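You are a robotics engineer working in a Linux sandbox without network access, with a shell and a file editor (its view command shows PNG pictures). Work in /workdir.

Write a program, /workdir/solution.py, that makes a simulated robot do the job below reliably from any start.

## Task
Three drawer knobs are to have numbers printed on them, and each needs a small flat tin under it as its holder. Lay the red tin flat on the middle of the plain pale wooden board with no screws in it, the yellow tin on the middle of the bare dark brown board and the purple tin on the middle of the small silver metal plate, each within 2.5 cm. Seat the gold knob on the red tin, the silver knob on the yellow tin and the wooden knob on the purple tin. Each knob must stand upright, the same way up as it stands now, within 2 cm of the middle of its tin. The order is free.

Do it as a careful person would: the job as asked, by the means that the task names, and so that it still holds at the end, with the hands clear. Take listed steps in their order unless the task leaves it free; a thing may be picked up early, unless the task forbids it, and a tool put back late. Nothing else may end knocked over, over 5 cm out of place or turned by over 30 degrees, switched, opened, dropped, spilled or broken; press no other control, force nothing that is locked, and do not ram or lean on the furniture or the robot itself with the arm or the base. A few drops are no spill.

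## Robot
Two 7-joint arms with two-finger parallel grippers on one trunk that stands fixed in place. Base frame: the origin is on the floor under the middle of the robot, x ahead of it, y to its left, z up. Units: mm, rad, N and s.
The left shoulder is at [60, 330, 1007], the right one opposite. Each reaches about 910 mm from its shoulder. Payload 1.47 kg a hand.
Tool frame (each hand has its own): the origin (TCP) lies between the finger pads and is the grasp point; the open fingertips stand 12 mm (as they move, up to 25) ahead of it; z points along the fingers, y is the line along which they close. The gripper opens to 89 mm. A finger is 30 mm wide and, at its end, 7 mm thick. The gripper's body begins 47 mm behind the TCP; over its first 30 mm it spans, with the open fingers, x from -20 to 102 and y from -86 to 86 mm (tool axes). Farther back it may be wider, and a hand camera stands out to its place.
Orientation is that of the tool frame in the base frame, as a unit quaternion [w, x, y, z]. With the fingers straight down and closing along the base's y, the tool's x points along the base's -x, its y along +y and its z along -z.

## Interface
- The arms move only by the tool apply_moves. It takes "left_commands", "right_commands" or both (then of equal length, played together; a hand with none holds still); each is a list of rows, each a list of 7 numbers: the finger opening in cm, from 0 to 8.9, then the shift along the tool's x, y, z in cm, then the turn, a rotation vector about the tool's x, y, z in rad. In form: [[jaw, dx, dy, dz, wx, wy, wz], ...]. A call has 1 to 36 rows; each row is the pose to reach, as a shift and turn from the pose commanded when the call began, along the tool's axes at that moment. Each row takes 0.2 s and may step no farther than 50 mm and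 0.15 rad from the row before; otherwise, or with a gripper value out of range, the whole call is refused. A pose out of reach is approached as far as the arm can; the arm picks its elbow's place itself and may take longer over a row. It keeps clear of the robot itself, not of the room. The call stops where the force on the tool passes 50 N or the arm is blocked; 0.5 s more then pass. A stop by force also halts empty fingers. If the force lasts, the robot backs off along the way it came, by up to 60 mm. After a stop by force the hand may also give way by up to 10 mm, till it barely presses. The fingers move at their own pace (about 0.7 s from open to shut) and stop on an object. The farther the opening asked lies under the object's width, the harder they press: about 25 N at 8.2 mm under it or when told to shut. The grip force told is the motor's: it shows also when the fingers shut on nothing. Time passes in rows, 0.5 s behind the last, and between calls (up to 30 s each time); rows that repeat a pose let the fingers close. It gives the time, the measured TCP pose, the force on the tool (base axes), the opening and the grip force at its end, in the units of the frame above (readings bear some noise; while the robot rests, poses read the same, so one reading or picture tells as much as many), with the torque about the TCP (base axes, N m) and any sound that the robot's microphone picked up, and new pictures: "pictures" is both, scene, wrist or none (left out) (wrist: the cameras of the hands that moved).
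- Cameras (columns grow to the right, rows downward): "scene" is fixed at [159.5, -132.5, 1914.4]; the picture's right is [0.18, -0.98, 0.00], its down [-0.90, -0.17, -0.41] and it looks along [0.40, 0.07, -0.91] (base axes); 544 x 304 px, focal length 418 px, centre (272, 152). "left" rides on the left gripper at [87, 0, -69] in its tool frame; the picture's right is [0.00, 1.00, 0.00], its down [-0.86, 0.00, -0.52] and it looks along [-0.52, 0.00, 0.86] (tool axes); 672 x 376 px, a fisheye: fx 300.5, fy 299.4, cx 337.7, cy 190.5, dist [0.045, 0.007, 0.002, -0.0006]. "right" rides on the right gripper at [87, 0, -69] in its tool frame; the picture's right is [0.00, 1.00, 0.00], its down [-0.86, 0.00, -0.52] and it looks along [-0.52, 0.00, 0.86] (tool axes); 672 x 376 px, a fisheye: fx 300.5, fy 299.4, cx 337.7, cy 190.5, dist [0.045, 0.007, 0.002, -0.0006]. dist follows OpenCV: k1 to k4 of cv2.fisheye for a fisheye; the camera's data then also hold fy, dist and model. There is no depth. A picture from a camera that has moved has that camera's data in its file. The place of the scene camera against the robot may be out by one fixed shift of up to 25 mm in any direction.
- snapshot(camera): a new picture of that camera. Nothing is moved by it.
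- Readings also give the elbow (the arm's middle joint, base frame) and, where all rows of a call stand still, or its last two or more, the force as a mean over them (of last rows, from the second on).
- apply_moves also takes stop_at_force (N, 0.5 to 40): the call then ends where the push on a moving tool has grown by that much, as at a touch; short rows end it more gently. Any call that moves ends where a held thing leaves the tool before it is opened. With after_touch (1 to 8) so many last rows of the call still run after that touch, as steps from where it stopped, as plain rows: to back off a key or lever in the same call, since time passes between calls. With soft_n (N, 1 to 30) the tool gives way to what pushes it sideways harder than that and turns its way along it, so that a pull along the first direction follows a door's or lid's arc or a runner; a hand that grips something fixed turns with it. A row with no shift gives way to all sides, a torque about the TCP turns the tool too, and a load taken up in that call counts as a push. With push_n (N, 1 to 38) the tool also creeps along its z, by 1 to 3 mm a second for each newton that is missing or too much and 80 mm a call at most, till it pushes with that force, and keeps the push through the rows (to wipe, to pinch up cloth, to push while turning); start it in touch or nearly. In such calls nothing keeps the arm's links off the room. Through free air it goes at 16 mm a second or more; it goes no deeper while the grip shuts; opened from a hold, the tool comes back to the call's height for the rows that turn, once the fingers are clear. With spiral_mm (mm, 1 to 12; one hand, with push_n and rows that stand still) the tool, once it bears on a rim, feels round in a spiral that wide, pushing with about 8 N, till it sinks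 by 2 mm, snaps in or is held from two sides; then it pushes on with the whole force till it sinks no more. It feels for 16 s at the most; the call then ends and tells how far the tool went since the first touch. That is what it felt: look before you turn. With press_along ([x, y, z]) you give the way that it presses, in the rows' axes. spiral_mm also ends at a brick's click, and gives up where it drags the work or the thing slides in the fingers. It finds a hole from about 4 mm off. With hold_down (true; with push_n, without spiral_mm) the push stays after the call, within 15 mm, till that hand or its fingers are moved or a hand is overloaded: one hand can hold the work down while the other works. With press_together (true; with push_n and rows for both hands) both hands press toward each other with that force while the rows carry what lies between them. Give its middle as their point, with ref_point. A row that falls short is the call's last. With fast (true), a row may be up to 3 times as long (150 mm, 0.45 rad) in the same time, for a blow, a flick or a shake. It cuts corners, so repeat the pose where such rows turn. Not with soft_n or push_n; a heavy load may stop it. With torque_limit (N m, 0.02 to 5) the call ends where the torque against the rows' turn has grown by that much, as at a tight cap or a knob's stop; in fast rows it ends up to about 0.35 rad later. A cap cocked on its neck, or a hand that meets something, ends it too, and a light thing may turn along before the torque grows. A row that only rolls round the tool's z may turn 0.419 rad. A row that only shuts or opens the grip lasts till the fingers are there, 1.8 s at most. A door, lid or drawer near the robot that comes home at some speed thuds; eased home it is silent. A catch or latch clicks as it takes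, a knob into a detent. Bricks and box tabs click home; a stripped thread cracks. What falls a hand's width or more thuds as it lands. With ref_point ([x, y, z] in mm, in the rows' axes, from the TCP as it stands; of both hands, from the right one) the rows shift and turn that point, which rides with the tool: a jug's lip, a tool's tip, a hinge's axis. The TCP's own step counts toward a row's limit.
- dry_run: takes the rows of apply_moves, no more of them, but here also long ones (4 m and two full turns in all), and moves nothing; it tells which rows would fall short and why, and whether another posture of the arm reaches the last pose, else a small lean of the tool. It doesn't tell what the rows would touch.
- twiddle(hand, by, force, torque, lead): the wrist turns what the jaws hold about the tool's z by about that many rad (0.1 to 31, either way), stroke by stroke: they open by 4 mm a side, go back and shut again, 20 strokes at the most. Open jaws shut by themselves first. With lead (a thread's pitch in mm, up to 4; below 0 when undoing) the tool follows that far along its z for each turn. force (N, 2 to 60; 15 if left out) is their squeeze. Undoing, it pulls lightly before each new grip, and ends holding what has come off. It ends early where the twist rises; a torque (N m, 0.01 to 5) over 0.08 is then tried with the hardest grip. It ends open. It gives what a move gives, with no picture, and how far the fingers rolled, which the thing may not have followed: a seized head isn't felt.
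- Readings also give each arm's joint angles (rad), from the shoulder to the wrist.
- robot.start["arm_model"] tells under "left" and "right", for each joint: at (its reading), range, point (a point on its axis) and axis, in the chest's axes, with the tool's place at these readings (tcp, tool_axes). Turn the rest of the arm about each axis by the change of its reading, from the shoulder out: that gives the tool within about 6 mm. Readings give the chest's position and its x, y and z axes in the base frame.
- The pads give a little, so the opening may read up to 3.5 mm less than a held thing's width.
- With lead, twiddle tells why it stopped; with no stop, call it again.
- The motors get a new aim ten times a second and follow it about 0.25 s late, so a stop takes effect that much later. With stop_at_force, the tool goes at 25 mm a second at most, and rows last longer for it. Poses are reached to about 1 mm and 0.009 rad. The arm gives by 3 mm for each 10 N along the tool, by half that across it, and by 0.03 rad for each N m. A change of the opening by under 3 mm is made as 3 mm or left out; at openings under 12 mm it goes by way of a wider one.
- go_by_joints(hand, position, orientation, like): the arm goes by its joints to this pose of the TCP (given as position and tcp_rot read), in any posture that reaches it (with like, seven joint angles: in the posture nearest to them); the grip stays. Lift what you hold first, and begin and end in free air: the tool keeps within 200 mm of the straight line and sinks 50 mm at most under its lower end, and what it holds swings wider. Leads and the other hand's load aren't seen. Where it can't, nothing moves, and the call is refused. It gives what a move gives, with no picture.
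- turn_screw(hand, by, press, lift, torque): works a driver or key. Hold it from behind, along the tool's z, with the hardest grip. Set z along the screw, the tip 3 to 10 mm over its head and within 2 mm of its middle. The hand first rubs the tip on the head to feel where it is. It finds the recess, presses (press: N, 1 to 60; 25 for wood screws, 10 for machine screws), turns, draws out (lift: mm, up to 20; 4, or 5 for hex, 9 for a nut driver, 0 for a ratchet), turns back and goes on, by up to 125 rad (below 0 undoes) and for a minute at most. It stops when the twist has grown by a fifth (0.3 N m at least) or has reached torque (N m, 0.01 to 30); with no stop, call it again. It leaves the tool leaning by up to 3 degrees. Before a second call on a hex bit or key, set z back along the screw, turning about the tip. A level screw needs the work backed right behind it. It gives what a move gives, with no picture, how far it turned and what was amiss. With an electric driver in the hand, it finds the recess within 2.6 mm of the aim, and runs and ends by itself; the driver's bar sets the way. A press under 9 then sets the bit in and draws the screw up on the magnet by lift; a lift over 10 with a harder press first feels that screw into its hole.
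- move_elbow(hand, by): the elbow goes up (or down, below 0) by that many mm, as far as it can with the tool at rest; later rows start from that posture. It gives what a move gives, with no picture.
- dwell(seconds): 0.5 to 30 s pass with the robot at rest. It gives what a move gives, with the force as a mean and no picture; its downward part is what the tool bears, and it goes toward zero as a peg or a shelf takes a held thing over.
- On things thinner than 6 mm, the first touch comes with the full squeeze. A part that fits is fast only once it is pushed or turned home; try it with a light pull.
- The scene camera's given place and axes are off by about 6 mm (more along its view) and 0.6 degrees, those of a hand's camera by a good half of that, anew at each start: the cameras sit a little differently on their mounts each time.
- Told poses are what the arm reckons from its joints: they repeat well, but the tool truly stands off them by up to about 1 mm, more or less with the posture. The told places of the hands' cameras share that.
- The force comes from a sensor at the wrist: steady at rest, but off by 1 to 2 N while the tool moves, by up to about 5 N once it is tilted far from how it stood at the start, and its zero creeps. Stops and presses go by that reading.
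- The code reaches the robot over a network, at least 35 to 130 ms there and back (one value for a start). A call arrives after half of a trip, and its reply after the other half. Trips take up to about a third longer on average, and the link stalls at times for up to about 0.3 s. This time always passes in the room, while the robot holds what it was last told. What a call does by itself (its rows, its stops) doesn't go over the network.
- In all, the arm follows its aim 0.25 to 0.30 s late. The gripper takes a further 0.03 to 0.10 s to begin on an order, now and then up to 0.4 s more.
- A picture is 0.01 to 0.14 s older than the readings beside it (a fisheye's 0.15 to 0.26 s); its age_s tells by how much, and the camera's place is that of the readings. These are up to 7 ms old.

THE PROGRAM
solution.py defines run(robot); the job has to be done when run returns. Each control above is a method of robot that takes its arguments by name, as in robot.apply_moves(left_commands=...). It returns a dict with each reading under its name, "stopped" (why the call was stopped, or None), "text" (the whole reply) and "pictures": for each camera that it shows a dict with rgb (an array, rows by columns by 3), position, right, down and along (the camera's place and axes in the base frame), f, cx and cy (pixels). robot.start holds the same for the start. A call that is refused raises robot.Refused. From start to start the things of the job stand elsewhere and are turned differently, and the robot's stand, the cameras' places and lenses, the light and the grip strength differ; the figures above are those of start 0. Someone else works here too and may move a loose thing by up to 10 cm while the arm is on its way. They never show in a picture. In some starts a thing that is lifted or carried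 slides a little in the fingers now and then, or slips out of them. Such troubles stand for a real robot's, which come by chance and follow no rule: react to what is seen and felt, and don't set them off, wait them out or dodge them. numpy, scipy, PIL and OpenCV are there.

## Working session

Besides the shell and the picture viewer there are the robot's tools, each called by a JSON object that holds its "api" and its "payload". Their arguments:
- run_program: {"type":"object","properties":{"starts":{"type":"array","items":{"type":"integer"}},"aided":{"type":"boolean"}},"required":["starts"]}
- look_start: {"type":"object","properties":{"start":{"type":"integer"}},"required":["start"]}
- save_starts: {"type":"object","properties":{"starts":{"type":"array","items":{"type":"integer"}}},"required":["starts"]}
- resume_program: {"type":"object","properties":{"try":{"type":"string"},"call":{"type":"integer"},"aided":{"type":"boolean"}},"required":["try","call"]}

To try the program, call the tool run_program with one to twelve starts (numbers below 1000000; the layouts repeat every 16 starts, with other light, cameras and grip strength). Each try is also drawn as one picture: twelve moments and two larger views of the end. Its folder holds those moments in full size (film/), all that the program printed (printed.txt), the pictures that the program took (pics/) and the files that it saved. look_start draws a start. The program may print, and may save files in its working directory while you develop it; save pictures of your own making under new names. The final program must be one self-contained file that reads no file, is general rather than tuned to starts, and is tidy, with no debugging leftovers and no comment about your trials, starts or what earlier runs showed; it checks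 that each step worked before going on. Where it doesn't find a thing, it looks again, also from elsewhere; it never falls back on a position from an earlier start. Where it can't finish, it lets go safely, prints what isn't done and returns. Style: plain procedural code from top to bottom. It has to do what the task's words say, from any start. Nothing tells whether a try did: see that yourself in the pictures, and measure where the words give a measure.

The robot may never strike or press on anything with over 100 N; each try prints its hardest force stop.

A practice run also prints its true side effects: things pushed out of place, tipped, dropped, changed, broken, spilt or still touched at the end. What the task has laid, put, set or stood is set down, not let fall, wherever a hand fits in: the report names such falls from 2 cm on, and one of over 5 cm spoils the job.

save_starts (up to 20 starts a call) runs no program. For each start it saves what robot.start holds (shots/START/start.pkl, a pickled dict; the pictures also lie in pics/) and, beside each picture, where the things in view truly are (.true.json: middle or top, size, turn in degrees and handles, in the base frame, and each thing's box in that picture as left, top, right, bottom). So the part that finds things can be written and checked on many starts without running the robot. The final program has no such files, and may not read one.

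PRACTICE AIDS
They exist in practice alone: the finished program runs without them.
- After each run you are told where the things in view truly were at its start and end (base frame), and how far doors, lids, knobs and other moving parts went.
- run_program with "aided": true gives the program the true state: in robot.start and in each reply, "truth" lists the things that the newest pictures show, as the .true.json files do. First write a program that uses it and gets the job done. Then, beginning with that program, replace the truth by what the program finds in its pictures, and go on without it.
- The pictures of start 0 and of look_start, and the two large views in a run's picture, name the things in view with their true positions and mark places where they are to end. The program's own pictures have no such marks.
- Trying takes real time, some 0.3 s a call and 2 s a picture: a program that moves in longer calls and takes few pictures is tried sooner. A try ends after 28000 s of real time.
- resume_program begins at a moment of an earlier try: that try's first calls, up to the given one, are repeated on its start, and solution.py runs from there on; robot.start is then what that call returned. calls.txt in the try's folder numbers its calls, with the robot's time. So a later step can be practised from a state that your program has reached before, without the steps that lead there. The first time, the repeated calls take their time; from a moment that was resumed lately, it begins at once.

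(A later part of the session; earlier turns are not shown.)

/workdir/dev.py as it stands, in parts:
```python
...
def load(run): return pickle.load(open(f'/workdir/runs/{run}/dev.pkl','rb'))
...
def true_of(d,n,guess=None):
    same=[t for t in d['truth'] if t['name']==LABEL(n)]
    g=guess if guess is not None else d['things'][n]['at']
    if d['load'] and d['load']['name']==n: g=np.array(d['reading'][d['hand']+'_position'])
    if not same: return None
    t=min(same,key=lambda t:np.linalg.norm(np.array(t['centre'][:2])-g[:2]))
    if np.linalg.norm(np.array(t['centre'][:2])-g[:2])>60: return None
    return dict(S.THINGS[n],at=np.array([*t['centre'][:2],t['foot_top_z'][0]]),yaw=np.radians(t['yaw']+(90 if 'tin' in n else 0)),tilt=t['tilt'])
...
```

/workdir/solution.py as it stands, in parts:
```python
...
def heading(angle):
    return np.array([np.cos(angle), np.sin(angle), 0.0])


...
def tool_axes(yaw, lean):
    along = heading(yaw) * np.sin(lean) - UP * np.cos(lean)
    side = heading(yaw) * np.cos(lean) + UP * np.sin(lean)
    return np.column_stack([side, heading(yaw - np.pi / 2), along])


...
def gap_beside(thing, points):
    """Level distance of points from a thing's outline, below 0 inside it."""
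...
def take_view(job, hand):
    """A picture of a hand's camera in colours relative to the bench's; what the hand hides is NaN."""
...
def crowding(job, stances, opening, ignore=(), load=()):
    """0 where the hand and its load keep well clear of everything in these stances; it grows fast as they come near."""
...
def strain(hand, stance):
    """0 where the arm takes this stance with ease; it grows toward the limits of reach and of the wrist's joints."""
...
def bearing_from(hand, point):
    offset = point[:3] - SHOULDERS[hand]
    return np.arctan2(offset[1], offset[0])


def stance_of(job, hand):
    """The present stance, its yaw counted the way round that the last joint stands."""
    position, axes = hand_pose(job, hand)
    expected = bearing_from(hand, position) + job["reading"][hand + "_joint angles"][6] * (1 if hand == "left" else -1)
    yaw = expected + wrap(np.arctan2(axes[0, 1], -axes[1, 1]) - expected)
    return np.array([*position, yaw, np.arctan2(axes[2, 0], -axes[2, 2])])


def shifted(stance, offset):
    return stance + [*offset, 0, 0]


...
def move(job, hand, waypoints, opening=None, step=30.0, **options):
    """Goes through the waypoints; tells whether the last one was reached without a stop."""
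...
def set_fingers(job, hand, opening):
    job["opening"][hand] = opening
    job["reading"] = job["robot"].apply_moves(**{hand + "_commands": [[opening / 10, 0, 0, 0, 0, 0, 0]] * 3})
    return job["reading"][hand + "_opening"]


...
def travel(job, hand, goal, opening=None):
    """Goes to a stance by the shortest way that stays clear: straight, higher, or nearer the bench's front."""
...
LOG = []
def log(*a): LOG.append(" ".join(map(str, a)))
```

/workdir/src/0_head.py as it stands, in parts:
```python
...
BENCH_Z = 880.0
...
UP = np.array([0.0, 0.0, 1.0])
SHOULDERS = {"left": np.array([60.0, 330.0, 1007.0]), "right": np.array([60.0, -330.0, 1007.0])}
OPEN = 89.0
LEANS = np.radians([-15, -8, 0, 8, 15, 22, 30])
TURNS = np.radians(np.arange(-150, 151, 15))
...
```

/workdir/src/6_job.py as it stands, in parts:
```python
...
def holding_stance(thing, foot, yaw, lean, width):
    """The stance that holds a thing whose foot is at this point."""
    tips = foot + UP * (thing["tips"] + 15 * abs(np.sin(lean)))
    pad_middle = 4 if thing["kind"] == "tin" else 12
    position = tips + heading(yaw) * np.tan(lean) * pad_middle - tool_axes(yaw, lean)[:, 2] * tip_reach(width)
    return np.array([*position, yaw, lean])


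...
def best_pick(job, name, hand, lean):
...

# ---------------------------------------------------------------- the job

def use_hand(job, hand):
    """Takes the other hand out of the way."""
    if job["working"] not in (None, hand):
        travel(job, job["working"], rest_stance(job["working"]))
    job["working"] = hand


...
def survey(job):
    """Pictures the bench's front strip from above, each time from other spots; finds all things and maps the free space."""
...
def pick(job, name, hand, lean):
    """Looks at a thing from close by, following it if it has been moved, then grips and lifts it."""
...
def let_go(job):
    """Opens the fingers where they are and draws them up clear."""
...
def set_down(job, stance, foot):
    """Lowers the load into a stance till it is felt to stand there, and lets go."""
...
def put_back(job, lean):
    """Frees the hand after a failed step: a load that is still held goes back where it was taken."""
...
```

{"api": "run_program", "payload": {"starts": [33,35,36,42,43,44,45,47], "aided": true}}

```text
start 33: the program ran to its end; ended at 221 s after 122 calls; force stops 0; side effects: none; picture: runs/009_start33/film.png
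truly, at the start (base frame, mm): seed tin middle [535.0, -63.0, 887.0], turned -98.0 degrees; trim board middle [652.0, 46.0, 895.0], turned 89.0 degrees; spare drawer knob middle [543.0, -185.0, 894.0], turned 131.0 degrees; seed tin middle [533.0, -445.0, 887.0], turned 36.0 degrees; walnut board middle [655.0, -299.0, 892.0], turned -87.0 degrees; spare drawer knob middle [509.0, -287.0, 894.0], turned -54.0 degrees; seed tin middle [600.0, 216.0, 887.0], turned -24.0 degrees; aluminum plate middle [583.0, 352.0, 886.0], turned 171.0 degrees; knob middle [507.0, 67.0, 893.0], turned -161.0 degrees; cordless drill chuck middle [768.0, -246.0, 1107.0], turned to 0.0 degrees (shut 0.0, open 360.0)
truly, at the end (base frame, mm): seed tin middle [653.0, 41.0, 917.0], turned -27.0 degrees; trim board middle [652.0, 46.0, 895.0], turned 89.0 degrees; spare drawer knob middle [653.0, 40.0, 938.0], turned 177.0 degrees; seed tin middle [655.0, -301.0, 912.0], turned 92.0 degrees; walnut board middle [655.0, -299.0, 892.0], turned -87.0 degrees; spare drawer knob middle [657.0, -303.0, 933.0], turned -86.0 degrees; seed tin middle [583.0, 352.0, 899.0], turned 2.0 degrees; aluminum plate middle [583.0, 352.0, 886.0], turned 171.0 degrees; knob middle [585.0, 351.0, 919.0], turned -127.0 degrees
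truly, parts that move: cordless drill chuck turns from 0 (shut) to 360 (open) degrees: 0 at the start, 0 to 0 on the way, 0 at the end; lawn mower safety bail turns from 0 (shut) to 28 (open) degrees: -0 at the start, -0 to -0 on the way, -0 at the end; cordless drill direction switch turns from -28 (shut) to 28 (open) degrees: -28 at the start, -28 to -28 on the way, -28 at the end; deck screw slides from 0 (shut) to 27 (open) mm: 0 at the start, 0 to 0 on the way, 0 at the end; cordless drill trigger slides from 0 (shut) to 8 (open) mm: -0 at the start, -0 to -0 on the way, -0 at the end

start 35: the program ran to its end; ended at 229 s after 123 calls; force stops 0; side effects: none; picture: runs/009_start35/film.png
truly, at the start (base frame, mm): seed tin middle [460.0, 30.0, 887.0], turned 0.0 degrees; trim board middle [593.0, -10.0, 895.0], turned 0.0 degrees; spare drawer knob middle [549.0, -112.0, 894.0], turned -38.0 degrees; seed tin middle [460.0, -298.0, 887.0], turned -147.0 degrees; walnut board middle [600.0, -294.0, 892.0], turned 88.0 degrees; spare drawer knob middle [616.0, -148.0, 894.0], turned 19.0 degrees; seed tin middle [636.0, 295.0, 887.0], turned 41.0 degrees; aluminum plate middle [601.0, 145.0, 886.0], turned -73.0 degrees; knob middle [480.0, 194.0, 893.0], turned 15.0 degrees; cordless drill chuck middle [718.0, -196.0, 1107.0], turned to 0.0 degrees (shut 0.0, open 360.0); wood block middle [725.0, 150.0, 925.0], turned -85.0 degrees; paper towel roll middle [760.0, -85.0, 1015.0], turned 0.0 degrees; wipes tub cap middle [780.0, 50.0, 1103.0], turned -80.0 degrees
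truly, at the end (base frame, mm): seed tin middle [589.0, -11.0, 917.0], turned -33.0 degrees; trim board middle [593.0, -10.0, 895.0], turned 0.0 degrees; spare drawer knob middle [590.0, -11.0, 938.0], turned -31.0 degrees; seed tin middle [602.0, -292.0, 912.0], turned -100.0 degrees; walnut board middle [600.0, -294.0, 892.0], turned 88.0 degrees; spare drawer knob middle [603.0, -292.0, 933.0], turned -9.0 degrees; seed tin middle [600.0, 146.0, 899.0], turned -49.0 degrees; aluminum plate middle [601.0, 145.0, 886.0], turned -73.0 degrees; knob middle [602.0, 146.0, 919.0], turned 19.0 degrees; cordless drill chuck middle [718.0, -196.0, 1107.0], turned to 0.0 degrees (shut 0.0, open 360.0); deck screw middle [550.0, -720.0, 981.0], slid to 0.0 (shut 0.0, open 27.0)
truly, parts that move: cordless drill chuck turns from 0 (shut) to 360 (open) degrees: 0 at the start, 0 to 0 on the way, 0 at the end; deck screw slides from 0 (shut) to 27 (open) mm: 0 at the start, 0 to 0 on the way, 0 at the end; cordless drill trigger slides from 0 (shut) to 8 (open) mm: -0 at the start, -0 to -0 on the way, -0 at the end; cordless drill direction switch turns from -28 (shut) to 28 (open) degrees: -28 at the start, -28 to -28 on the way, -28 at the end; lawn mower safety bail turns from 0 (shut) to 28 (open) degrees: -0 at the start, -0 to -0 on the way, -0 at the end

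start 36: the program ran to its end; ended at 261 s after 147 calls; force stops 0; side effects: none; picture: runs/009_start36/film.png
truly, at the start (base frame, mm): seed tin middle [590.0, 78.0, 887.0], turned -92.0 degrees; trim board middle [643.0, -10.0, 895.0], turned 0.0 degrees; spare drawer knob middle [628.0, -141.0, 894.0], turned 37.0 degrees; seed tin middle [519.0, -439.0, 887.0], turned -176.0 degrees; walnut board middle [676.0, -282.0, 892.0], turned 91.0 degrees; spare drawer knob middle [532.0, -226.0, 894.0], turned -129.0 degrees; seed tin middle [649.0, 326.0, 887.0], turned 2.0 degrees; aluminum plate middle [530.0, 240.0, 886.0], turned -13.0 degrees; knob middle [503.0, 151.0, 893.0], turned 36.0 degrees; cordless drill chuck middle [768.0, -196.0, 1107.0], turned to 0.0 degrees (shut 0.0, open 360.0)
truly, at the end (base frame, mm): seed tin middle [638.0, -11.0, 917.0], turned -151.0 degrees; trim board middle [643.0, -10.0, 895.0], turned 0.0 degrees; spare drawer knob middle [640.0, -12.0, 938.0], turned 63.0 degrees; seed tin middle [677.0, -284.0, 912.0], turned 169.0 degrees; walnut board middle [676.0, -282.0, 892.0], turned 91.0 degrees; spare drawer knob middle [679.0, -285.0, 933.0], turned -102.0 degrees; seed tin middle [530.0, 241.0, 899.0], turned -11.0 degrees; aluminum plate middle [530.0, 240.0, 886.0], turned -13.0 degrees; knob middle [530.0, 241.0, 919.0], turned 47.0 degrees
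truly, parts that move: cordless drill chuck turns from 0 (shut) to 360 (open) degrees: 0 at the start, 0 to 0 on the way, 0 at the end; cordless drill trigger slides from 0 (shut) to 8 (open) mm: -0 at the start, -0 to -0 on the way, -0 at the end; cordless drill direction switch turns from -28 (shut) to 28 (open) degrees: -28 at the start, -28 to -28 on the way, -28 at the end; deck screw slides from 0 (shut) to 27 (open) mm: 0 at the start, 0 to 0 on the way, 0 at the end; lawn mower safety bail turns from 0 (shut) to 28 (open) degrees: -0 at the start, -0 to -0 on the way, -0 at the end

start 42: the program ran to its end; ended at 233 s after 123 calls; force stops 0; side effects: none; picture: runs/009_start42/film.png
truly, at the start (base frame, mm): seed tin middle [460.0, -20.0, 887.0], turned 0.0 degrees; trim board middle [593.0, -60.0, 895.0], turned 0.0 degrees; spare drawer knob middle [548.0, -172.0, 894.0], turned -8.0 degrees; seed tin middle [502.0, -448.0, 887.0], turned 164.0 degrees; walnut board middle [648.0, -389.0, 892.0], turned 94.0 degrees; spare drawer knob middle [476.0, -348.0, 894.0], turned -159.0 degrees; seed tin middle [643.0, 259.0, 887.0], turned -121.0 degrees; aluminum plate middle [631.0, 86.0, 886.0], turned 95.0 degrees; knob middle [479.0, 103.0, 893.0], turned -83.0 degrees; cordless drill chuck middle [718.0, -246.0, 1107.0], turned to 0.0 degrees (shut 0.0, open 360.0); wipes tub cap middle [780.0, 0.0, 1103.0], turned -80.0 degrees; wood block middle [725.0, 100.0, 925.0], turned -85.0 degrees
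truly, at the end (base frame, mm): seed tin middle [598.0, -62.0, 917.0], turned -36.0 degrees; trim board middle [593.0, -60.0, 895.0], turned 0.0 degrees; spare drawer knob middle [597.0, -63.0, 938.0], turned -7.0 degrees; seed tin middle [650.0, -391.0, 912.0], turned 54.0 degrees; walnut board middle [648.0, -389.0, 892.0], turned 94.0 degrees; spare drawer knob middle [650.0, -390.0, 933.0], turned -127.0 degrees; seed tin middle [631.0, 85.0, 899.0], turned 127.0 degrees; aluminum plate middle [631.0, 86.0, 886.0], turned 95.0 degrees; knob middle [630.0, 85.0, 919.0], turned -47.0 degrees; cordless drill chuck middle [718.0, -246.0, 1107.0], turned to 0.0 degrees (shut 0.0, open 360.0); lid middle [770.0, 430.0, 1090.0], turned -90.0 degrees
truly, parts that move: cordless drill chuck turns from 0 (shut) to 360 (open) degrees: 0 at the start, 0 to 0 on the way, 0 at the end; lawn mower safety bail turns from 0 (shut) to 28 (open) degrees: -0 at the start, -0 to -0 on the way, -0 at the end; cordless drill trigger slides from 0 (shut) to 8 (open) mm: -0 at the start, -0 to -0 on the way, -0 at the end; cordless drill direction switch turns from -28 (shut) to 28 (open) degrees: -28 at the start, -28 to -28 on the way, -28 at the end; deck screw slides from 0 (shut) to 27 (open) mm: 0 at the start, 0 to 0 on the way, 0 at the end

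start 43: the program ran to its end; ended at 220 s after 119 calls; force stops 0; side effects: none; picture: runs/009_start43/film.png
truly, at the start (base frame, mm): seed tin middle [375.0, 346.0, 887.0], turned 45.0 degrees; trim board middle [533.0, 370.0, 895.0], turned 143.0 degrees; spare drawer knob middle [479.0, 242.0, 894.0], turned 48.0 degrees; seed tin middle [653.0, 78.0, 887.0], turned 172.0 degrees; walnut board middle [744.0, 212.0, 892.0], turned -47.0 degrees; spare drawer knob middle [637.0, 165.0, 894.0], turned -178.0 degrees; seed tin middle [342.0, 668.0, 887.0], turned -48.0 degrees; aluminum plate middle [404.0, 525.0, 886.0], turned 7.0 degrees; knob middle [349.0, 433.0, 893.0], turned 80.0 degrees; wipes tub cap middle [587.0, 587.0, 1103.0], turned -35.0 degrees; wood block middle [477.0, 619.0, 925.0], turned -40.0 degrees; wipes tub middle [587.0, 587.0, 975.0], turned -35.0 degrees; paper towel roll middle [668.0, 477.0, 1015.0], turned 45.0 degrees; cordless drill chuck middle [717.0, 369.0, 1107.0], turned to 0.0 degrees (shut 0.0, open 360.0); spackle box middle [467.0, 749.0, 935.0], turned -35.0 degrees; yellow sponge middle [336.0, 795.0, 900.0]
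truly, at the end (base frame, mm): seed tin middle [526.0, 377.0, 917.0], turned -115.0 degrees; trim board middle [533.0, 370.0, 895.0], turned 143.0 degrees; spare drawer knob middle [528.0, 376.0, 938.0], turned 169.0 degrees; seed tin middle [744.0, 212.0, 912.0], turned -130.0 degrees; walnut board middle [744.0, 212.0, 892.0], turned -47.0 degrees; spare drawer knob middle [745.0, 210.0, 933.0], turned -112.0 degrees; seed tin middle [403.0, 525.0, 899.0], turned -105.0 degrees; aluminum plate middle [404.0, 525.0, 886.0], turned 7.0 degrees; knob middle [405.0, 524.0, 919.0], turned 44.0 degrees; wipes tub cap middle [587.0, 587.0, 1103.0], turned -35.0 degrees; wood block middle [477.0, 619.0, 925.0], turned -40.0 degrees; wipes tub middle [587.0, 587.0, 975.0], turned -35.0 degrees; paper towel roll middle [668.0, 477.0, 1015.0], turned 45.0 degrees; cordless drill chuck middle [717.0, 369.0, 1107.0], turned to 0.0 degrees (shut 0.0, open 360.0)
truly, parts that move: cordless drill chuck turns from 0 (shut) to 360 (open) degrees: 0 at the start, 0 to 0 on the way, 0 at the end; lawn mower safety bail turns from 0 (shut) to 28 (open) degrees: -0 at the start, -0 to -0 on the way, -0 at the end; cordless drill direction switch turns from -28 (shut) to 28 (open) degrees: -28 at the start, -28 to -28 on the way, -28 at the end; cordless drill trigger slides from 0 (shut) to 8 (open) mm: -0 at the start, -0 to -0 on the way, -0 at the end; counter cupboard door turns from 0 (shut) to 105 (open) degrees: 0 at the start, 0 to 0 on the way, 0 at the end

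start 44: the program ran to its end; ended at 238 s after 125 calls; force stops 0; side effects: none; picture: runs/009_start44/film.png
truly, at the start (base frame, mm): seed tin middle [501.0, -15.0, 887.0], turned 53.0 degrees; trim board middle [617.0, -16.0, 895.0], turned 86.0 degrees; spare drawer knob middle [524.0, -101.0, 894.0], turned -109.0 degrees; seed tin middle [491.0, -396.0, 887.0], turned -44.0 degrees; walnut board middle [610.0, -260.0, 892.0], turned 0.0 degrees; spare drawer knob middle [479.0, -282.0, 894.0], turned -156.0 degrees; seed tin middle [672.0, 296.0, 887.0], turned -60.0 degrees; aluminum plate middle [600.0, 170.0, 886.0], turned 0.0 degrees; knob middle [493.0, 131.0, 893.0], turned 20.0 degrees; cordless drill chuck middle [718.0, -196.0, 1107.0], turned to 0.0 degrees (shut 0.0, open 360.0); wood block middle [725.0, 150.0, 925.0], turned -85.0 degrees; wipes tub cap middle [780.0, 50.0, 1103.0], turned -80.0 degrees; wipes tub middle [780.0, 50.0, 975.0], turned -80.0 degrees; paper towel roll middle [760.0, -85.0, 1015.0], turned 0.0 degrees
truly, at the end (base frame, mm): seed tin middle [619.0, -11.0, 917.0], turned 28.0 degrees; trim board middle [617.0, -16.0, 895.0], turned 86.0 degrees; spare drawer knob middle [619.0, -12.0, 938.0], turned -61.0 degrees; seed tin middle [614.0, -261.0, 912.0], turned -68.0 degrees; walnut board middle [610.0, -260.0, 892.0], turned 0.0 degrees; spare drawer knob middle [614.0, -262.0, 933.0], turned -110.0 degrees; seed tin middle [599.0, 170.0, 899.0], turned -77.0 degrees; aluminum plate middle [600.0, 170.0, 886.0], turned 0.0 degrees; knob middle [599.0, 170.0, 919.0], turned 43.0 degrees; cordless drill chuck middle [718.0, -196.0, 1107.0], turned to 0.0 degrees (shut 0.0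, open 360.0); deck screw middle [550.0, -720.0, 981.0], slid to 0.0 (shut 0.0, open 27.0)
truly, parts that move: cordless drill chuck turns from 0 (shut) to 360 (open) degrees: 0 at the start, 0 to 0 on the way, 0 at the end; deck screw slides from 0 (shut) to 27 (open) mm: 0 at the start, 0 to 0 on the way, 0 at the end; cordless drill trigger slides from 0 (shut) to 8 (open) mm: -0 at the start, -0 to -0 on the way, -0 at the end; cordless drill direction switch turns from -28 (shut) to 28 (open) degrees: -28 at the start, -28 to -28 on the way, -28 at the end; lawn mower safety bail turns from 0 (shut) to 28 (open) degrees: -0 at the start, -0 to -0 on the way, -0 at the end

start 45: the program ran to its end; ended at 275 s after 149 calls; force stops 0; side effects: my seed tin tipped; picture: runs/009_start45/film.png
truly, at the start (base frame, mm): seed tin middle [517.0, 54.0, 887.0], turned 123.0 degrees; trim board middle [643.0, -60.0, 895.0], turned 0.0 degrees; spare drawer knob middle [533.0, -152.0, 894.0], turned 87.0 degrees; seed tin middle [563.0, -454.0, 887.0], turned 104.0 degrees; walnut board middle [660.0, -310.0, 892.0], turned 0.0 degrees; spare drawer knob middle [570.0, -210.0, 894.0], turned 137.0 degrees; seed tin middle [575.0, 393.0, 887.0], turned -16.0 degrees; aluminum plate middle [537.0, 235.0, 886.0], turned -101.0 degrees; knob middle [605.0, 54.0, 893.0], turned 16.0 degrees; cordless drill chuck middle [768.0, -246.0, 1107.0], turned to 0.0 degrees (shut 0.0, open 360.0)
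truly, at the end (base frame, mm): seed tin middle [638.0, -60.0, 917.0], turned 115.0 degrees; trim board middle [643.0, -60.0, 895.0], turned 0.0 degrees; spare drawer knob middle [638.0, -60.0, 938.0], turned 82.0 degrees; seed tin middle [664.0, -312.0, 912.0], turned -58.0 degrees; walnut board middle [660.0, -310.0, 892.0], turned 0.0 degrees; spare drawer knob middle [664.0, -312.0, 933.0], turned 22.0 degrees; seed tin middle [539.0, 235.0, 899.0], turned -101.0 degrees; aluminum plate middle [537.0, 235.0, 886.0], turned -101.0 degrees; knob middle [542.0, 235.0, 919.0], turned 32.0 degrees
truly, parts that move: cordless drill chuck turns from 0 (shut) to 360 (open) degrees: 0 at the start, 0 to 0 on the way, 0 at the end; lawn mower safety bail turns from 0 (shut) to 28 (open) degrees: -0 at the start, -0 to -0 on the way, -0 at the end; cordless drill trigger slides from 0 (shut) to 8 (open) mm: -0 at the start, -0 to -0 on the way, -0 at the end; cordless drill direction switch turns from -28 (shut) to 28 (open) degrees: -28 at the start, -28 to -28 on the way, -28 at the end; deck screw slides from 0 (shut) to 27 (open) mm: 0 at the start, 0 to 0 on the way, 0 at the end

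start 47: the program ran to its end; ended at 265 s after 146 calls; force stops 0; side effects: none; picture: runs/009_start47/film.png
truly, at the start (base frame, mm): seed tin middle [495.0, -22.0, 887.0], turned 135.0 degrees; trim board middle [621.0, -97.0, 895.0], turned -83.0 degrees; spare drawer knob middle [509.0, -136.0, 894.0], turned -153.0 degrees; seed tin middle [471.0, -337.0, 887.0], turned 28.0 degrees; walnut board middle [598.0, -365.0, 892.0], turned 96.0 degrees; spare drawer knob middle [446.0, -205.0, 894.0], turned 89.0 degrees; seed tin middle [618.0, 167.0, 887.0], turned -25.0 degrees; aluminum plate middle [496.0, 178.0, 886.0], turned -107.0 degrees; knob middle [509.0, 67.0, 893.0], turned 155.0 degrees; cordless drill chuck middle [718.0, -246.0, 1107.0], turned to 0.0 degrees (shut 0.0, open 360.0); wood block middle [725.0, 100.0, 925.0], turned -85.0 degrees; wipes tub cap middle [780.0, 0.0, 1103.0], turned -80.0 degrees; paper towel roll middle [760.0, -135.0, 1015.0], turned 0.0 degrees
truly, at the end (base frame, mm): seed tin middle [622.0, -101.0, 917.0], turned 143.0 degrees; trim board middle [621.0, -97.0, 895.0], turned -84.0 degrees; spare drawer knob middle [622.0, -102.0, 938.0], turned -159.0 degrees; seed tin middle [601.0, -364.0, 912.0], turned 86.0 degrees; walnut board middle [598.0, -365.0, 892.0], turned 95.0 degrees; spare drawer knob middle [602.0, -364.0, 933.0], turned 69.0 degrees; seed tin middle [495.0, 181.0, 899.0], turned -40.0 degrees; aluminum plate middle [496.0, 178.0, 886.0], turned -107.0 degrees; knob middle [497.0, 179.0, 919.0], turned 167.0 degrees; cordless drill chuck middle [718.0, -246.0, 1107.0], turned to 0.0 degrees (shut 0.0, open 360.0); lid middle [770.0, 430.0, 1090.0], turned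 -90.0 degrees
truly, parts that move: cordless drill chuck turns from 0 (shut) to 360 (open) degrees: 0 at the start, 0 to 0 on the way, 0 at the end; lawn mower safety bail turns from 0 (shut) to 28 (open) degrees: -0 at the start, -0 to -0 on the way, -0 at the end; cordless drill direction switch turns from -28 (shut) to 28 (open) degrees: -28 at the start, -28 to -28 on the way, -28 at the end; deck screw slides from 0 (shut) to 27 (open) mm: 0 at the start, 0 to 0 on the way, 0 at the end; cordless drill trigger slides from 0 (shut) to 8 (open) mm: -0 at the start, -0 to -0 on the way, -0 at the end
```

```bash
cd /workdir; for s in 36 45 47; do echo "== $s"; grep -v "^   set" runs/009_start$s/log.txt | cut -c1-620; echo; done; grep -h "survey\|MOVED" runs/009_start{33,35,42,43,44}/log.txt; grep -h " set " runs/009_*/log.txt | awk -F'[][]' '{split($4,a," "); if (a[3]>1.5||a[3]<-1.5) print}'
```

```text
== 36
survey: unseen [] q [0.73, 0.75, 0.67, 0.66, 0.51, 0.58, 0.72, 0.74, 0.45]
plan red tin right [14.6  0.3]
plan yellow tin right [15.1  0.4]
plan purple tin left [13.   0.3]
plan gold knob right [5.2 0.1]
plan silver knob right [7.2 0.4]
   FAILED silver knob ('place', 'yellow tin') time: 156.3; left_position: [339.4, 398.5, 1204.7]; left_tcp_rot: [0.0, 0.989, -0.002, 0.15]; left_wrist_force: [0.8, 0.3, 0.3]; left_moment: [-0.04, 0.14, 0.0]; left_opening: 82.1; left_gripper_force: 0.0; left_joint angles: [0.565, -0.899, -0.374, 2.054, -0.374, 1.637, 0.194]; left_elbow: [-96.9, 453.0, 1228.0]; right_position: [592.6, -238.6, 972.3]; right_tcp_rot: [0.034, 0.966, -0.177, 0.188]; right_wrist_force: [0.2, -0.1, 0.3]; right_moment: [0.04, 0.07, -0.03]; right_opening: 8.7; right_gripper_force: 0.0; right_joint angles: [0.136, 0.028, 0.096, 2.105, -0.33
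survey: unseen [] q [0.66, 0.75, 0.6, 0.7, 0.67, 0.59, 0.65, 0.74, 0.56]
plan silver knob right [167.8   0.5]
plan wooden knob left [6.4 0.1]
survey: unseen [] q [0.62, 0.57, 0.52, 0.68, 0.65, 0.52, 0.62, 0.51, 0.43]
done: {'red tin': True, 'yellow tin': True, 'purple tin': True, 'gold knob': True, 'silver knob': True, 'wooden knob': True}

== 45
survey: unseen [] q [0.61, 0.75, 0.78, 0.65, 0.65, 0.47, 0.71, 0.75, 0.61]
plan red tin right [10.   0.3]
plan yellow tin right [11.3  0.3]
   FAILED yellow tin ('place', 'dark board') time: 80.6; left_position: [340.5, 400.2, 1206.6]; left_tcp_rot: [0.0, 0.989, 0.001, 0.149]; left_wrist_force: [0.3, 0.7, 0.1]; left_moment: [-0.09, 0.04, -0.03]; left_opening: 88.8; left_gripper_force: 0.0; left_joint angles: [0.333, -0.829, -0.297, 2.053, -0.246, 1.59, 0.056]; left_elbow: [-107.2, 404.0, 1242.0]; right_position: [592.8, -339.8, 960.6]; right_tcp_rot: [0.006, 0.99, -0.05, 0.129]; right_wrist_force: [0.2, 0.1, 0.7]; right_moment: [-0.01, 0.04, -0.02]; right_opening: 34.0; right_gripper_force: 0.1; right_joint angles: [-0.15, 0.045, 0.14, 2.091, -0.042,
survey: unseen [] q [0.7, 0.68, 0.79, 0.78, 0.66, 0.53, 0.73, 0.74, 0.63]
plan yellow tin right [18.8  0.4]
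plan purple tin left [11.9  0.1]
plan gold knob left [7.2 0.4]
plan silver knob right [12.2  0.5]
plan wooden knob left [6.4 0.1]
survey: unseen [] q [0.7, 0.66, 0.76, 0.69, 0.7, 0.47, 0.63, 0.7, 0.37]
done: {'red tin': True, 'yellow tin': True, 'purple tin': True, 'gold knob': True, 'silver knob': True, 'wooden knob': True}

== 47
survey: unseen [] q [0.73, 0.7, 0.82, 0.57, 0.61, 0.61, 0.73, 0.64, 0.53]
plan red tin right [11.1  0.3]
plan yellow tin right [11.8  0.3]
   FAILED yellow tin ('pick', 'yellow tin') time: 77.9; left_position: [339.5, 400.0, 1203.5]; left_tcp_rot: [0.001, 0.989, 0.001, 0.149]; left_wrist_force: [0.2, -0.2, -0.1]; left_moment: [0.02, 0.02, 0.01]; left_opening: 88.8; left_gripper_force: 0.1; left_joint angles: [0.113, -0.799, -0.206, 2.075, -0.131, 1.553, -0.07]; left_elbow: [-111.9, 359.8, 1248.0]; right_position: [468.9, -331.7, 929.4]; right_tcp_rot: [0.067, 0.849, -0.512, 0.11]; right_wrist_force: [-0.5, -0.6, -0.3]; right_moment: [0.08, -0.09, 0.04]; right_opening: 34.0; right_gripper_force: 0.0; right_joint angles: [-0.122, -0.227, 0.216, 2.428,
survey: unseen [] q [0.68, 0.77, 0.81, 0.78, 0.66, 0.63, 0.76, 0.63, 0.52]
plan yellow tin right [12.9  0.4]
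plan purple tin right [11.5  0.4]
plan gold knob left [11.5  0.5]
plan silver knob right [36.1  0.4]
plan wooden knob left [6.4 0.1]
survey: unseen [] q [0.57, 0.63, 0.81, 0.66, 0.56, 0.49, 0.68, 0.53, 0.4]
done: {'red tin': True, 'yellow tin': True, 'purple tin': True, 'gold knob': True, 'silver knob': True, 'wooden knob': True}

survey: unseen [] q [0.77, 0.76, 0.81, 0.63, 0.64, 0.55, 0.73, 0.73, 0.56]
survey: unseen [] q [0.73, 0.75, 0.78, 0.77, 0.68, 0.61, 0.69, 0.52, 0.48]
survey: unseen [] q [0.74, 0.73, 0.81, 0.48, 0.62, 0.72, 0.74, 0.73, 0.46]
survey: unseen [] q [0.62, 0.74, 0.76, 0.73, 0.71, 0.65, 0.69, 0.53, 0.56]
survey: unseen [] q [0.59, 0.72, 0.77, 0.51, 0.62, 0.64, 0.76, 0.76, 0.44]
survey: unseen [] q [0.64, 0.71, 0.73, 0.75, 0.79, 0.69, 0.7, 0.5, 0.6]
survey: unseen [] q [0.65, 0.69, 0.78, 0.59, 0.62, 0.65, 0.71, 0.73, 0.53]
survey: unseen [] q [0.7, 0.66, 0.72, 0.76, 0.76, 0.66, 0.68, 0.6, 0.61]
survey: unseen [] q [0.68, 0.66, 0.73, 0.66, 0.66, 0.7, 0.72, 0.73, 0.46]
survey: unseen [] q [0.75, 0.75, 0.7, 0.74, 0.74, 0.73, 0.68, 0.52, 0.59]
   set [25. 15.] [0.5 0.3 5.9] [-0.4, -0.5, 1.3]
   set [25. 15.] [0.4 0.2 6. ] [0.0, 0.0, 1.1]
   set [-58.  22.] [0.  0.2 6.9] [-0.4, 0.0, 1.0]
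   set [-58.  22.] [0.2 0.1 6.9] [-0.2, 0.0, 0.8]
```

```bash
cd /workdir && python3 - <<'E'
from dev import *
ims=[]
for s,n in ((36,'silver knob'),(45,'yellow tin'),(47,'yellow tin')):
    D=load(f'009_start{s}')
    P=[d for d in D if d['tag']==('pick',n)]
    for d in P+[d for d in D if d['tag']==('check',n)]:
        t=true_of(d,n); print(s,d['tag'],t['at'],t['tilt'])
    ims.append(np.hstack([d['view']['rgb'][40:330,136:536] for d in (P[0],P[-1],d)]))
    print(open(f'runs/009_start{s}/log.txt').read().split('FAILED')[1].split('\n')[0][600:])
cv2.imwrite('v/t.png',np.vstack(ims)[:,:,::-1])
E
```

```text
36 ('pick', 'silver knob') [ 532. -226.  880.] 0
36 ('pick', 'silver knob') [ 594. -243.  880.] 0
36 ('check', 'silver knob') [ 679. -285.  919.] 0
.105, -0.332, 0.714, 0.815]; right_elbow: [119.0, -316.9, 1297.9]; right joints allow a turn about the tool's z of: [2.094, -3.84]; chest position: [-0.2, -0.1, 1007.1]; chest axes: [[1.0, 0.0, 0.0001], [0.0, 1.0, 0.0], [-0.0001, 0.0, 1.0]]; stopped in row 7 (right hand): the held thing left the tool; the commanded pose is now the measured one
45 ('pick', 'yellow tin') [ 563. -454.  880.] 0Traceback (most recent call last):
  File "<stdin>", line 7, in <module>
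TypeError: 'NoneType' object is not subscriptable
```

View /workdir/v/t.png

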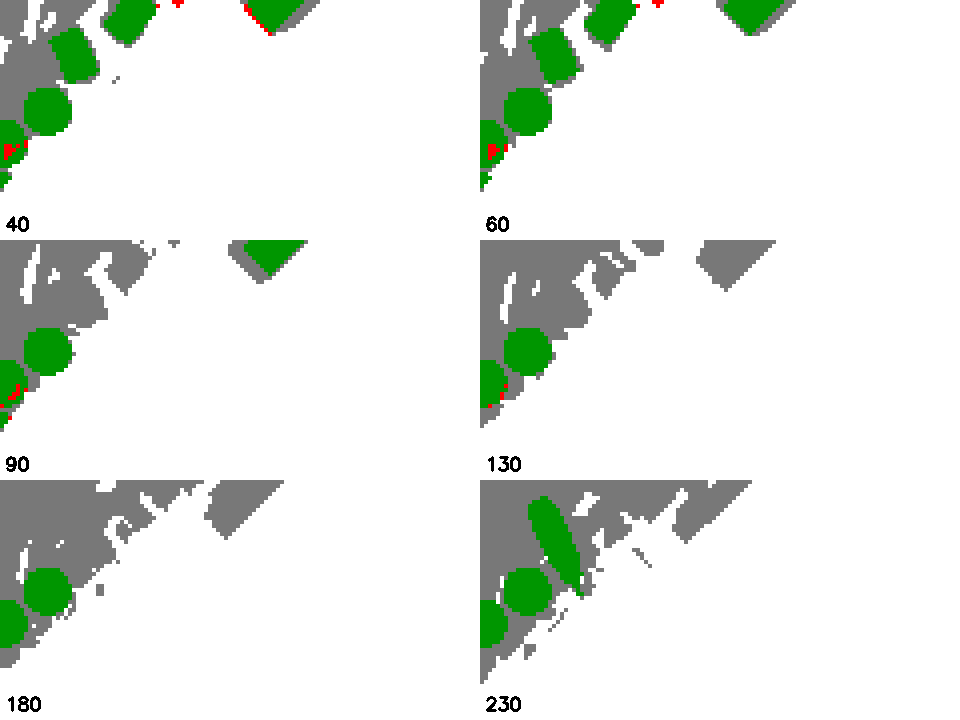

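```bash
cd /workdir && python3 - <<'E'
from dev import *
ims=[]
for s,n in ((36,'silver knob'),(45,'yellow tin'),(47,'yellow tin')):
    D=load(f'009_start{s}')
    P=[d for d in D if d['tag']==('pick',n)]
    for d in P+[d for d in D if d['tag']==('check',n)]:
        g=d['things'][n]['at']
        t=min(d['truth'],key=lambda t:np.linalg.norm(np.array(t['centre'][:2])-g[:2])+(0 if ('tin' in t['name'])==('tin' in n) else 50)); print(s,d['tag'],g.round(),t['name'],t['centre'],t.get('tilt'))
    ims.append(np.hstack([d['view']['rgb'][40:330,136:536] for d in (P[0],P[-1],d)]))
cv2.imwrite('v/t.png',np.vstack(ims)[:,:,::-1])
E
```

```text
36 ('pick', 'silver knob') [ 532. -227.  880.] spare drawer knob [532.0, -226.0, 894.0] 0
36 ('pick', 'silver knob') [ 593. -244.  880.] spare drawer knob [594.0, -243.0, 894.0] 0
36 ('check', 'silver knob') [ 678. -285.  919.] spare drawer knob [679.0, -285.0, 933.0] 0
45 ('pick', 'yellow tin') [ 566. -455.  880.] seed tin [563.0, -454.0, 887.0] 0Traceback (most recent call last):
  File "<stdin>", line 8, in <module>
ValueError: min() iterable argument is empty
```

View /workdir/v/t.png

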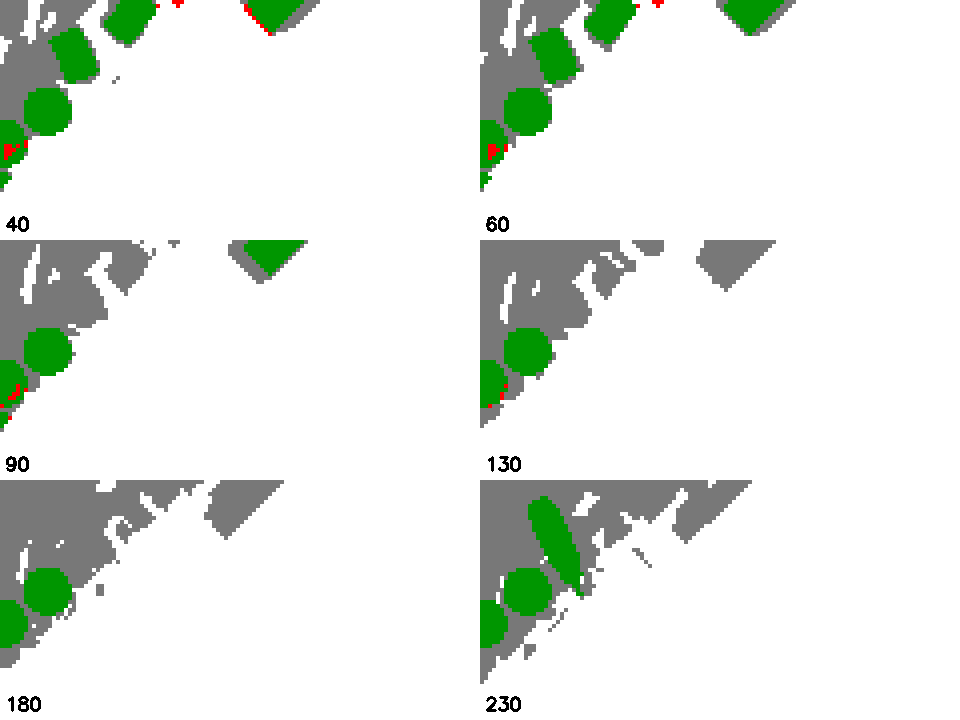

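```bash
cd /workdir && rm v/t.png; python3 - <<'E'
from dev import *
ims=[]
for s,n in ((36,'silver knob'),(45,'yellow tin'),(47,'yellow tin')):
    D=load(f'009_start{s}')
    P=[d for d in D if d['tag']==('pick',n)]
    for d in P+[d for d in D if d['tag']==('check',n)]:
        g=d['things'][n]['at']
        print(s,d['tag'],g.round(),[(t['name'],t['centre'],t.get('tilt')) for t in d['truth'] if np.linalg.norm(np.array(t['centre'][:2])-g[:2])<30])
    ims.append(np.hstack([d['view']['rgb'][40:330,136:536] for d in (P[0],P[-1],d)]))
cv2.imwrite('v/t.png',np.vstack(ims)[:,:,::-1])
D=load('009_start45')
for i,d in enumerate(D):
    for t in d['truth']:
        if 'tin' in t['name'] and t['centre'][1]<-200 and i>8 and i<22: print(i,d['tag'],t['centre'],t['tilt'],t['yaw'])
E
```

```text
36 ('pick', 'silver knob') [ 532. -227.  880.] [('spare drawer knob', [532.0, -226.0, 894.0], 0)]
36 ('pick', 'silver knob') [ 593. -244.  880.] [('spare drawer knob', [594.0, -243.0, 894.0], 0)]
36 ('check', 'silver knob') [ 678. -285.  919.] [('seed tin', [677.0, -284.0, 912.0], 0), ('walnut board', [676.0, -282.0, 892.0], 0), ('spare drawer knob', [679.0, -285.0, 933.0], 0)]
45 ('pick', 'yellow tin') [ 566. -455.  880.] [('seed tin', [563.0, -454.0, 887.0], 0)]
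45 ('pick', 'yellow tin') [ 597. -426.  880.] []
45 ('check', 'yellow tin') [ 663. -312.  905.] [('seed tin', [664.0, -312.0, 912.0], 180), ('walnut board', [660.0, -310.0, 892.0], 0)]
47 ('pick', 'yellow tin') [ 473. -338.  880.] [('seed tin', [471.0, -337.0, 887.0], 0)]
47 ('pick', 'yellow tin') [ 471. -336.  880.] [('seed tin', [469.0, -335.0, 887.0], 0)]
47 ('check', 'yellow tin') [ 600. -364.  905.] [('seed tin', [601.0, -364.0, 912.0], 0), ('walnut board', [598.0, -365.0, 892.0], 0)]
9 ('check', 'red tin') [563.0, -454.0, 887.0] 0 104.0
10 ('pick', 'yellow tin') [563.0, -454.0, 887.0] 0 104.0
19 ('place', 'dark board') [635.0, -265.0, 939.0] 177 -58.0
20 ('check', 'yellow tin') [664.0, -312.0, 912.0] 180 -58.0
21 ('pick', 'purple tin') [664.0, -312.0, 912.0] 180 -58.0
```

View /workdir/v/t.png

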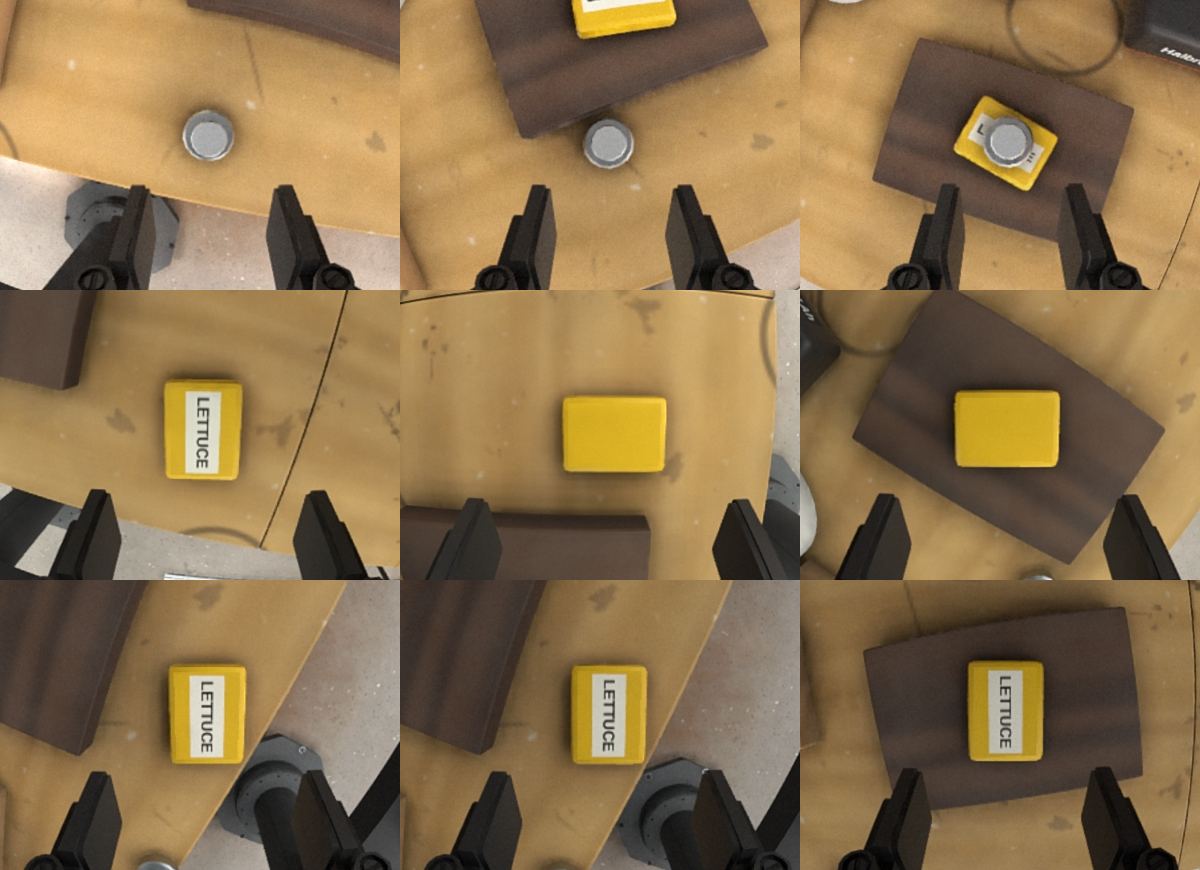

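```bash
cd /workdir
cp -r src src_v1
cat > build.sh <<'E'
cat src/[0-9]_*.py > solution.py
[ "$1" = dev ] && printf '\n\nimport pickle, copy\nDEV = []\nLOG = []\ndef log(*a): LOG.append(" ".join(map(str, a)))\n' >> solution.py
[ -n "$2" ] && cat "$2" >> solution.py
python3 -c "import solution"
E
python3 - <<'E'
p='src/6_job.py'; s=open(p).read()
a=s.index("# ---------------------------------------------------------------- the job")
open('src/7_job.py','w').write("\n\n"+s[a:])
open('src/6_grips.py','w').write(s[:a].rstrip()+"\n")
import os; os.remove(p)
E
cat >> src/6_grips.py <<'E'


def views_around(job, name):
    """Close pictures of a thing from three different sides."""
    thing, options, sides, views = job["things"][name], [], [], []
    for hand in SHOULDERS:
        for lean in np.radians([-8, 0, 10, 30, 45, 55]):
            for yaw in bearing_from(hand, thing["at"]) + TURNS[::2]:
                side, _, along = tool_axes(yaw, lean).T
                stance = np.array([*(thing["at"] + UP * 15 - along * 110), yaw, lean])
                cost = crowding(job, [stance], OPEN) + 4 * strain(hand, stance) + 5 * abs(yaw - bearing_from(hand, stance))
                options.append((cost, hand, stance, 0.44 * side - 0.9 * along))
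    for _ in range(3):
        _, hand, stance, side = min(options, key=lambda option: option[0] + 30 * (option[1] != job["working"]) + sum(
            300 * max(0.75 - np.linalg.norm(option[3] - taken), 0) for taken in sides))
        sides.append(side)
        use_hand(job, hand)
        travel(job, hand, stance, OPEN)
        job["tag"] = ("around", name)
        views.append(take_view(job, hand))
    return views


def turning_place(job, name, hand):
    """A bare spot of the bench, and a yaw there, where the hand can lean all the way to either side."""
    near, options = job["things"][name]["at"], []
    for depth in (80, 120, 160):
        for along in np.arange(-480, 481, 40):
            spot = heading(job["inward"]) * (job["edge"] + depth) + heading(job["inward"] + np.pi / 2) * along + UP * BENCH_Z
            cramped = sum(max(60 - gap_beside(other, spot), 0) ** 2
                          for key, other in job["things"].items() if key != name and other["at"] is not None)
            for yaw in bearing_from(hand, spot) + TURNS[::2] if cramped < 900 else []:
                stances = [np.array([*(spot + UP * 28), yaw, lean]) for lean in np.linspace(*LEAN_LIMITS, 3)]
                cost = crowding(job, stances, 70, [name]) + 4 * max(strain(hand, stance) for stance in stances)
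                options.append((cost + cramped + 0.2 * np.linalg.norm(spot - near), spot, yaw))
    return min(options, key=lambda option: option[0])
E
sed -i 's/^TURNS = .*/&\nLEAN_LIMITS = np.radians([-35, 55])/' src/0_head.py
cat > exp_tip.py <<'E'

def truth_of(job, name):
    g = job["things"][name]["at"]
    ts = [t for t in job["truth"] or [] if np.linalg.norm(np.array(t["centre"][:2]) - g[:2]) < 70 and ("tin" in t["name"]) == ("tin" in name) and "board" not in t["name"] and "plate" not in t["name"]]
    return min(ts, key=lambda t: np.linalg.norm(np.array(t["centre"][:2]) - g[:2])) if ts else None

def stack_all(job):
    survey(job)
    for name in ("gold knob", "silver knob", "wooden knob", "purple tin"):
        thing = job["things"][name]
        views_around(job, name)
        c, hand, spot, yaw = min(((best_pick(job, name, h, 0.2)[0] + t[0], h, *t[1:]) for h in SHOULDERS for t in [turning_place(job, name, h)]), key=lambda o: o[0])
        log(name, round(c), hand, spot.round(), round(np.degrees(yaw)))
        use_hand(job, hand)
        lean = min(LEANS, key=lambda l: best_pick(job, name, hand, l)[0] + abs(l - 0.2))
        if not pick(job, name, hand, lean):
            log("pick failed"); 
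            if job["load"]: put_back(job, lean)
            continue
        width = job["load"]["width"]
        st = holding_stance(thing, spot, yaw, lean, width)
        log(travel(job, hand, shifted(st, UP * 30)), set_down(job, st, spot))
        if job["load"]: let_go(job)
        for k in range(2):
            th = thing if k == 0 else dict(thing, kind="tin", tips=2.5 if "knob" in name else 11)
            st = holding_stance(th, thing["at"], yaw, LEAN_LIMITS[0], width)
            ok = travel(job, hand, shifted(st, UP * 45), min(width + 34, OPEN)), move(job, hand, [st], step=5, stop_at_force=6)
            got = set_fingers(job, hand, 0)
            job["load"] = dict(name=name, hand=hand, width=got, points=np.zeros((1, 3)), turn=0.0)
            st2 = holding_stance(dict(thing, tips=2.0), spot, yaw, LEAN_LIMITS[1], width)
            ok += move(job, hand, [shifted(st, UP * 35), shifted(st2, UP * 35)], step=10), move(job, hand, [shifted(st2, -UP * 15)], step=1.5, stop_at_force=2.5)
            log("  turned", ok, got, job["reading"][hand + "_opening"], np.round(stance_of(job, hand) - st2, 2), job["reading"][hand + "_joint angles"])
            job["load"]["width"] = got + 10
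            let_go(job)
            thing["at"] = spot
            views_around(job, name)
            t = truth_of(job, name)
            log("  truth", t)
            if t is None: break
            thing["at"] = np.array([*t["centre"][:2], BENCH_Z])
            use_hand(job, hand)
E
sh build.sh dev exp_tip.py
```

```text
(no output)
```

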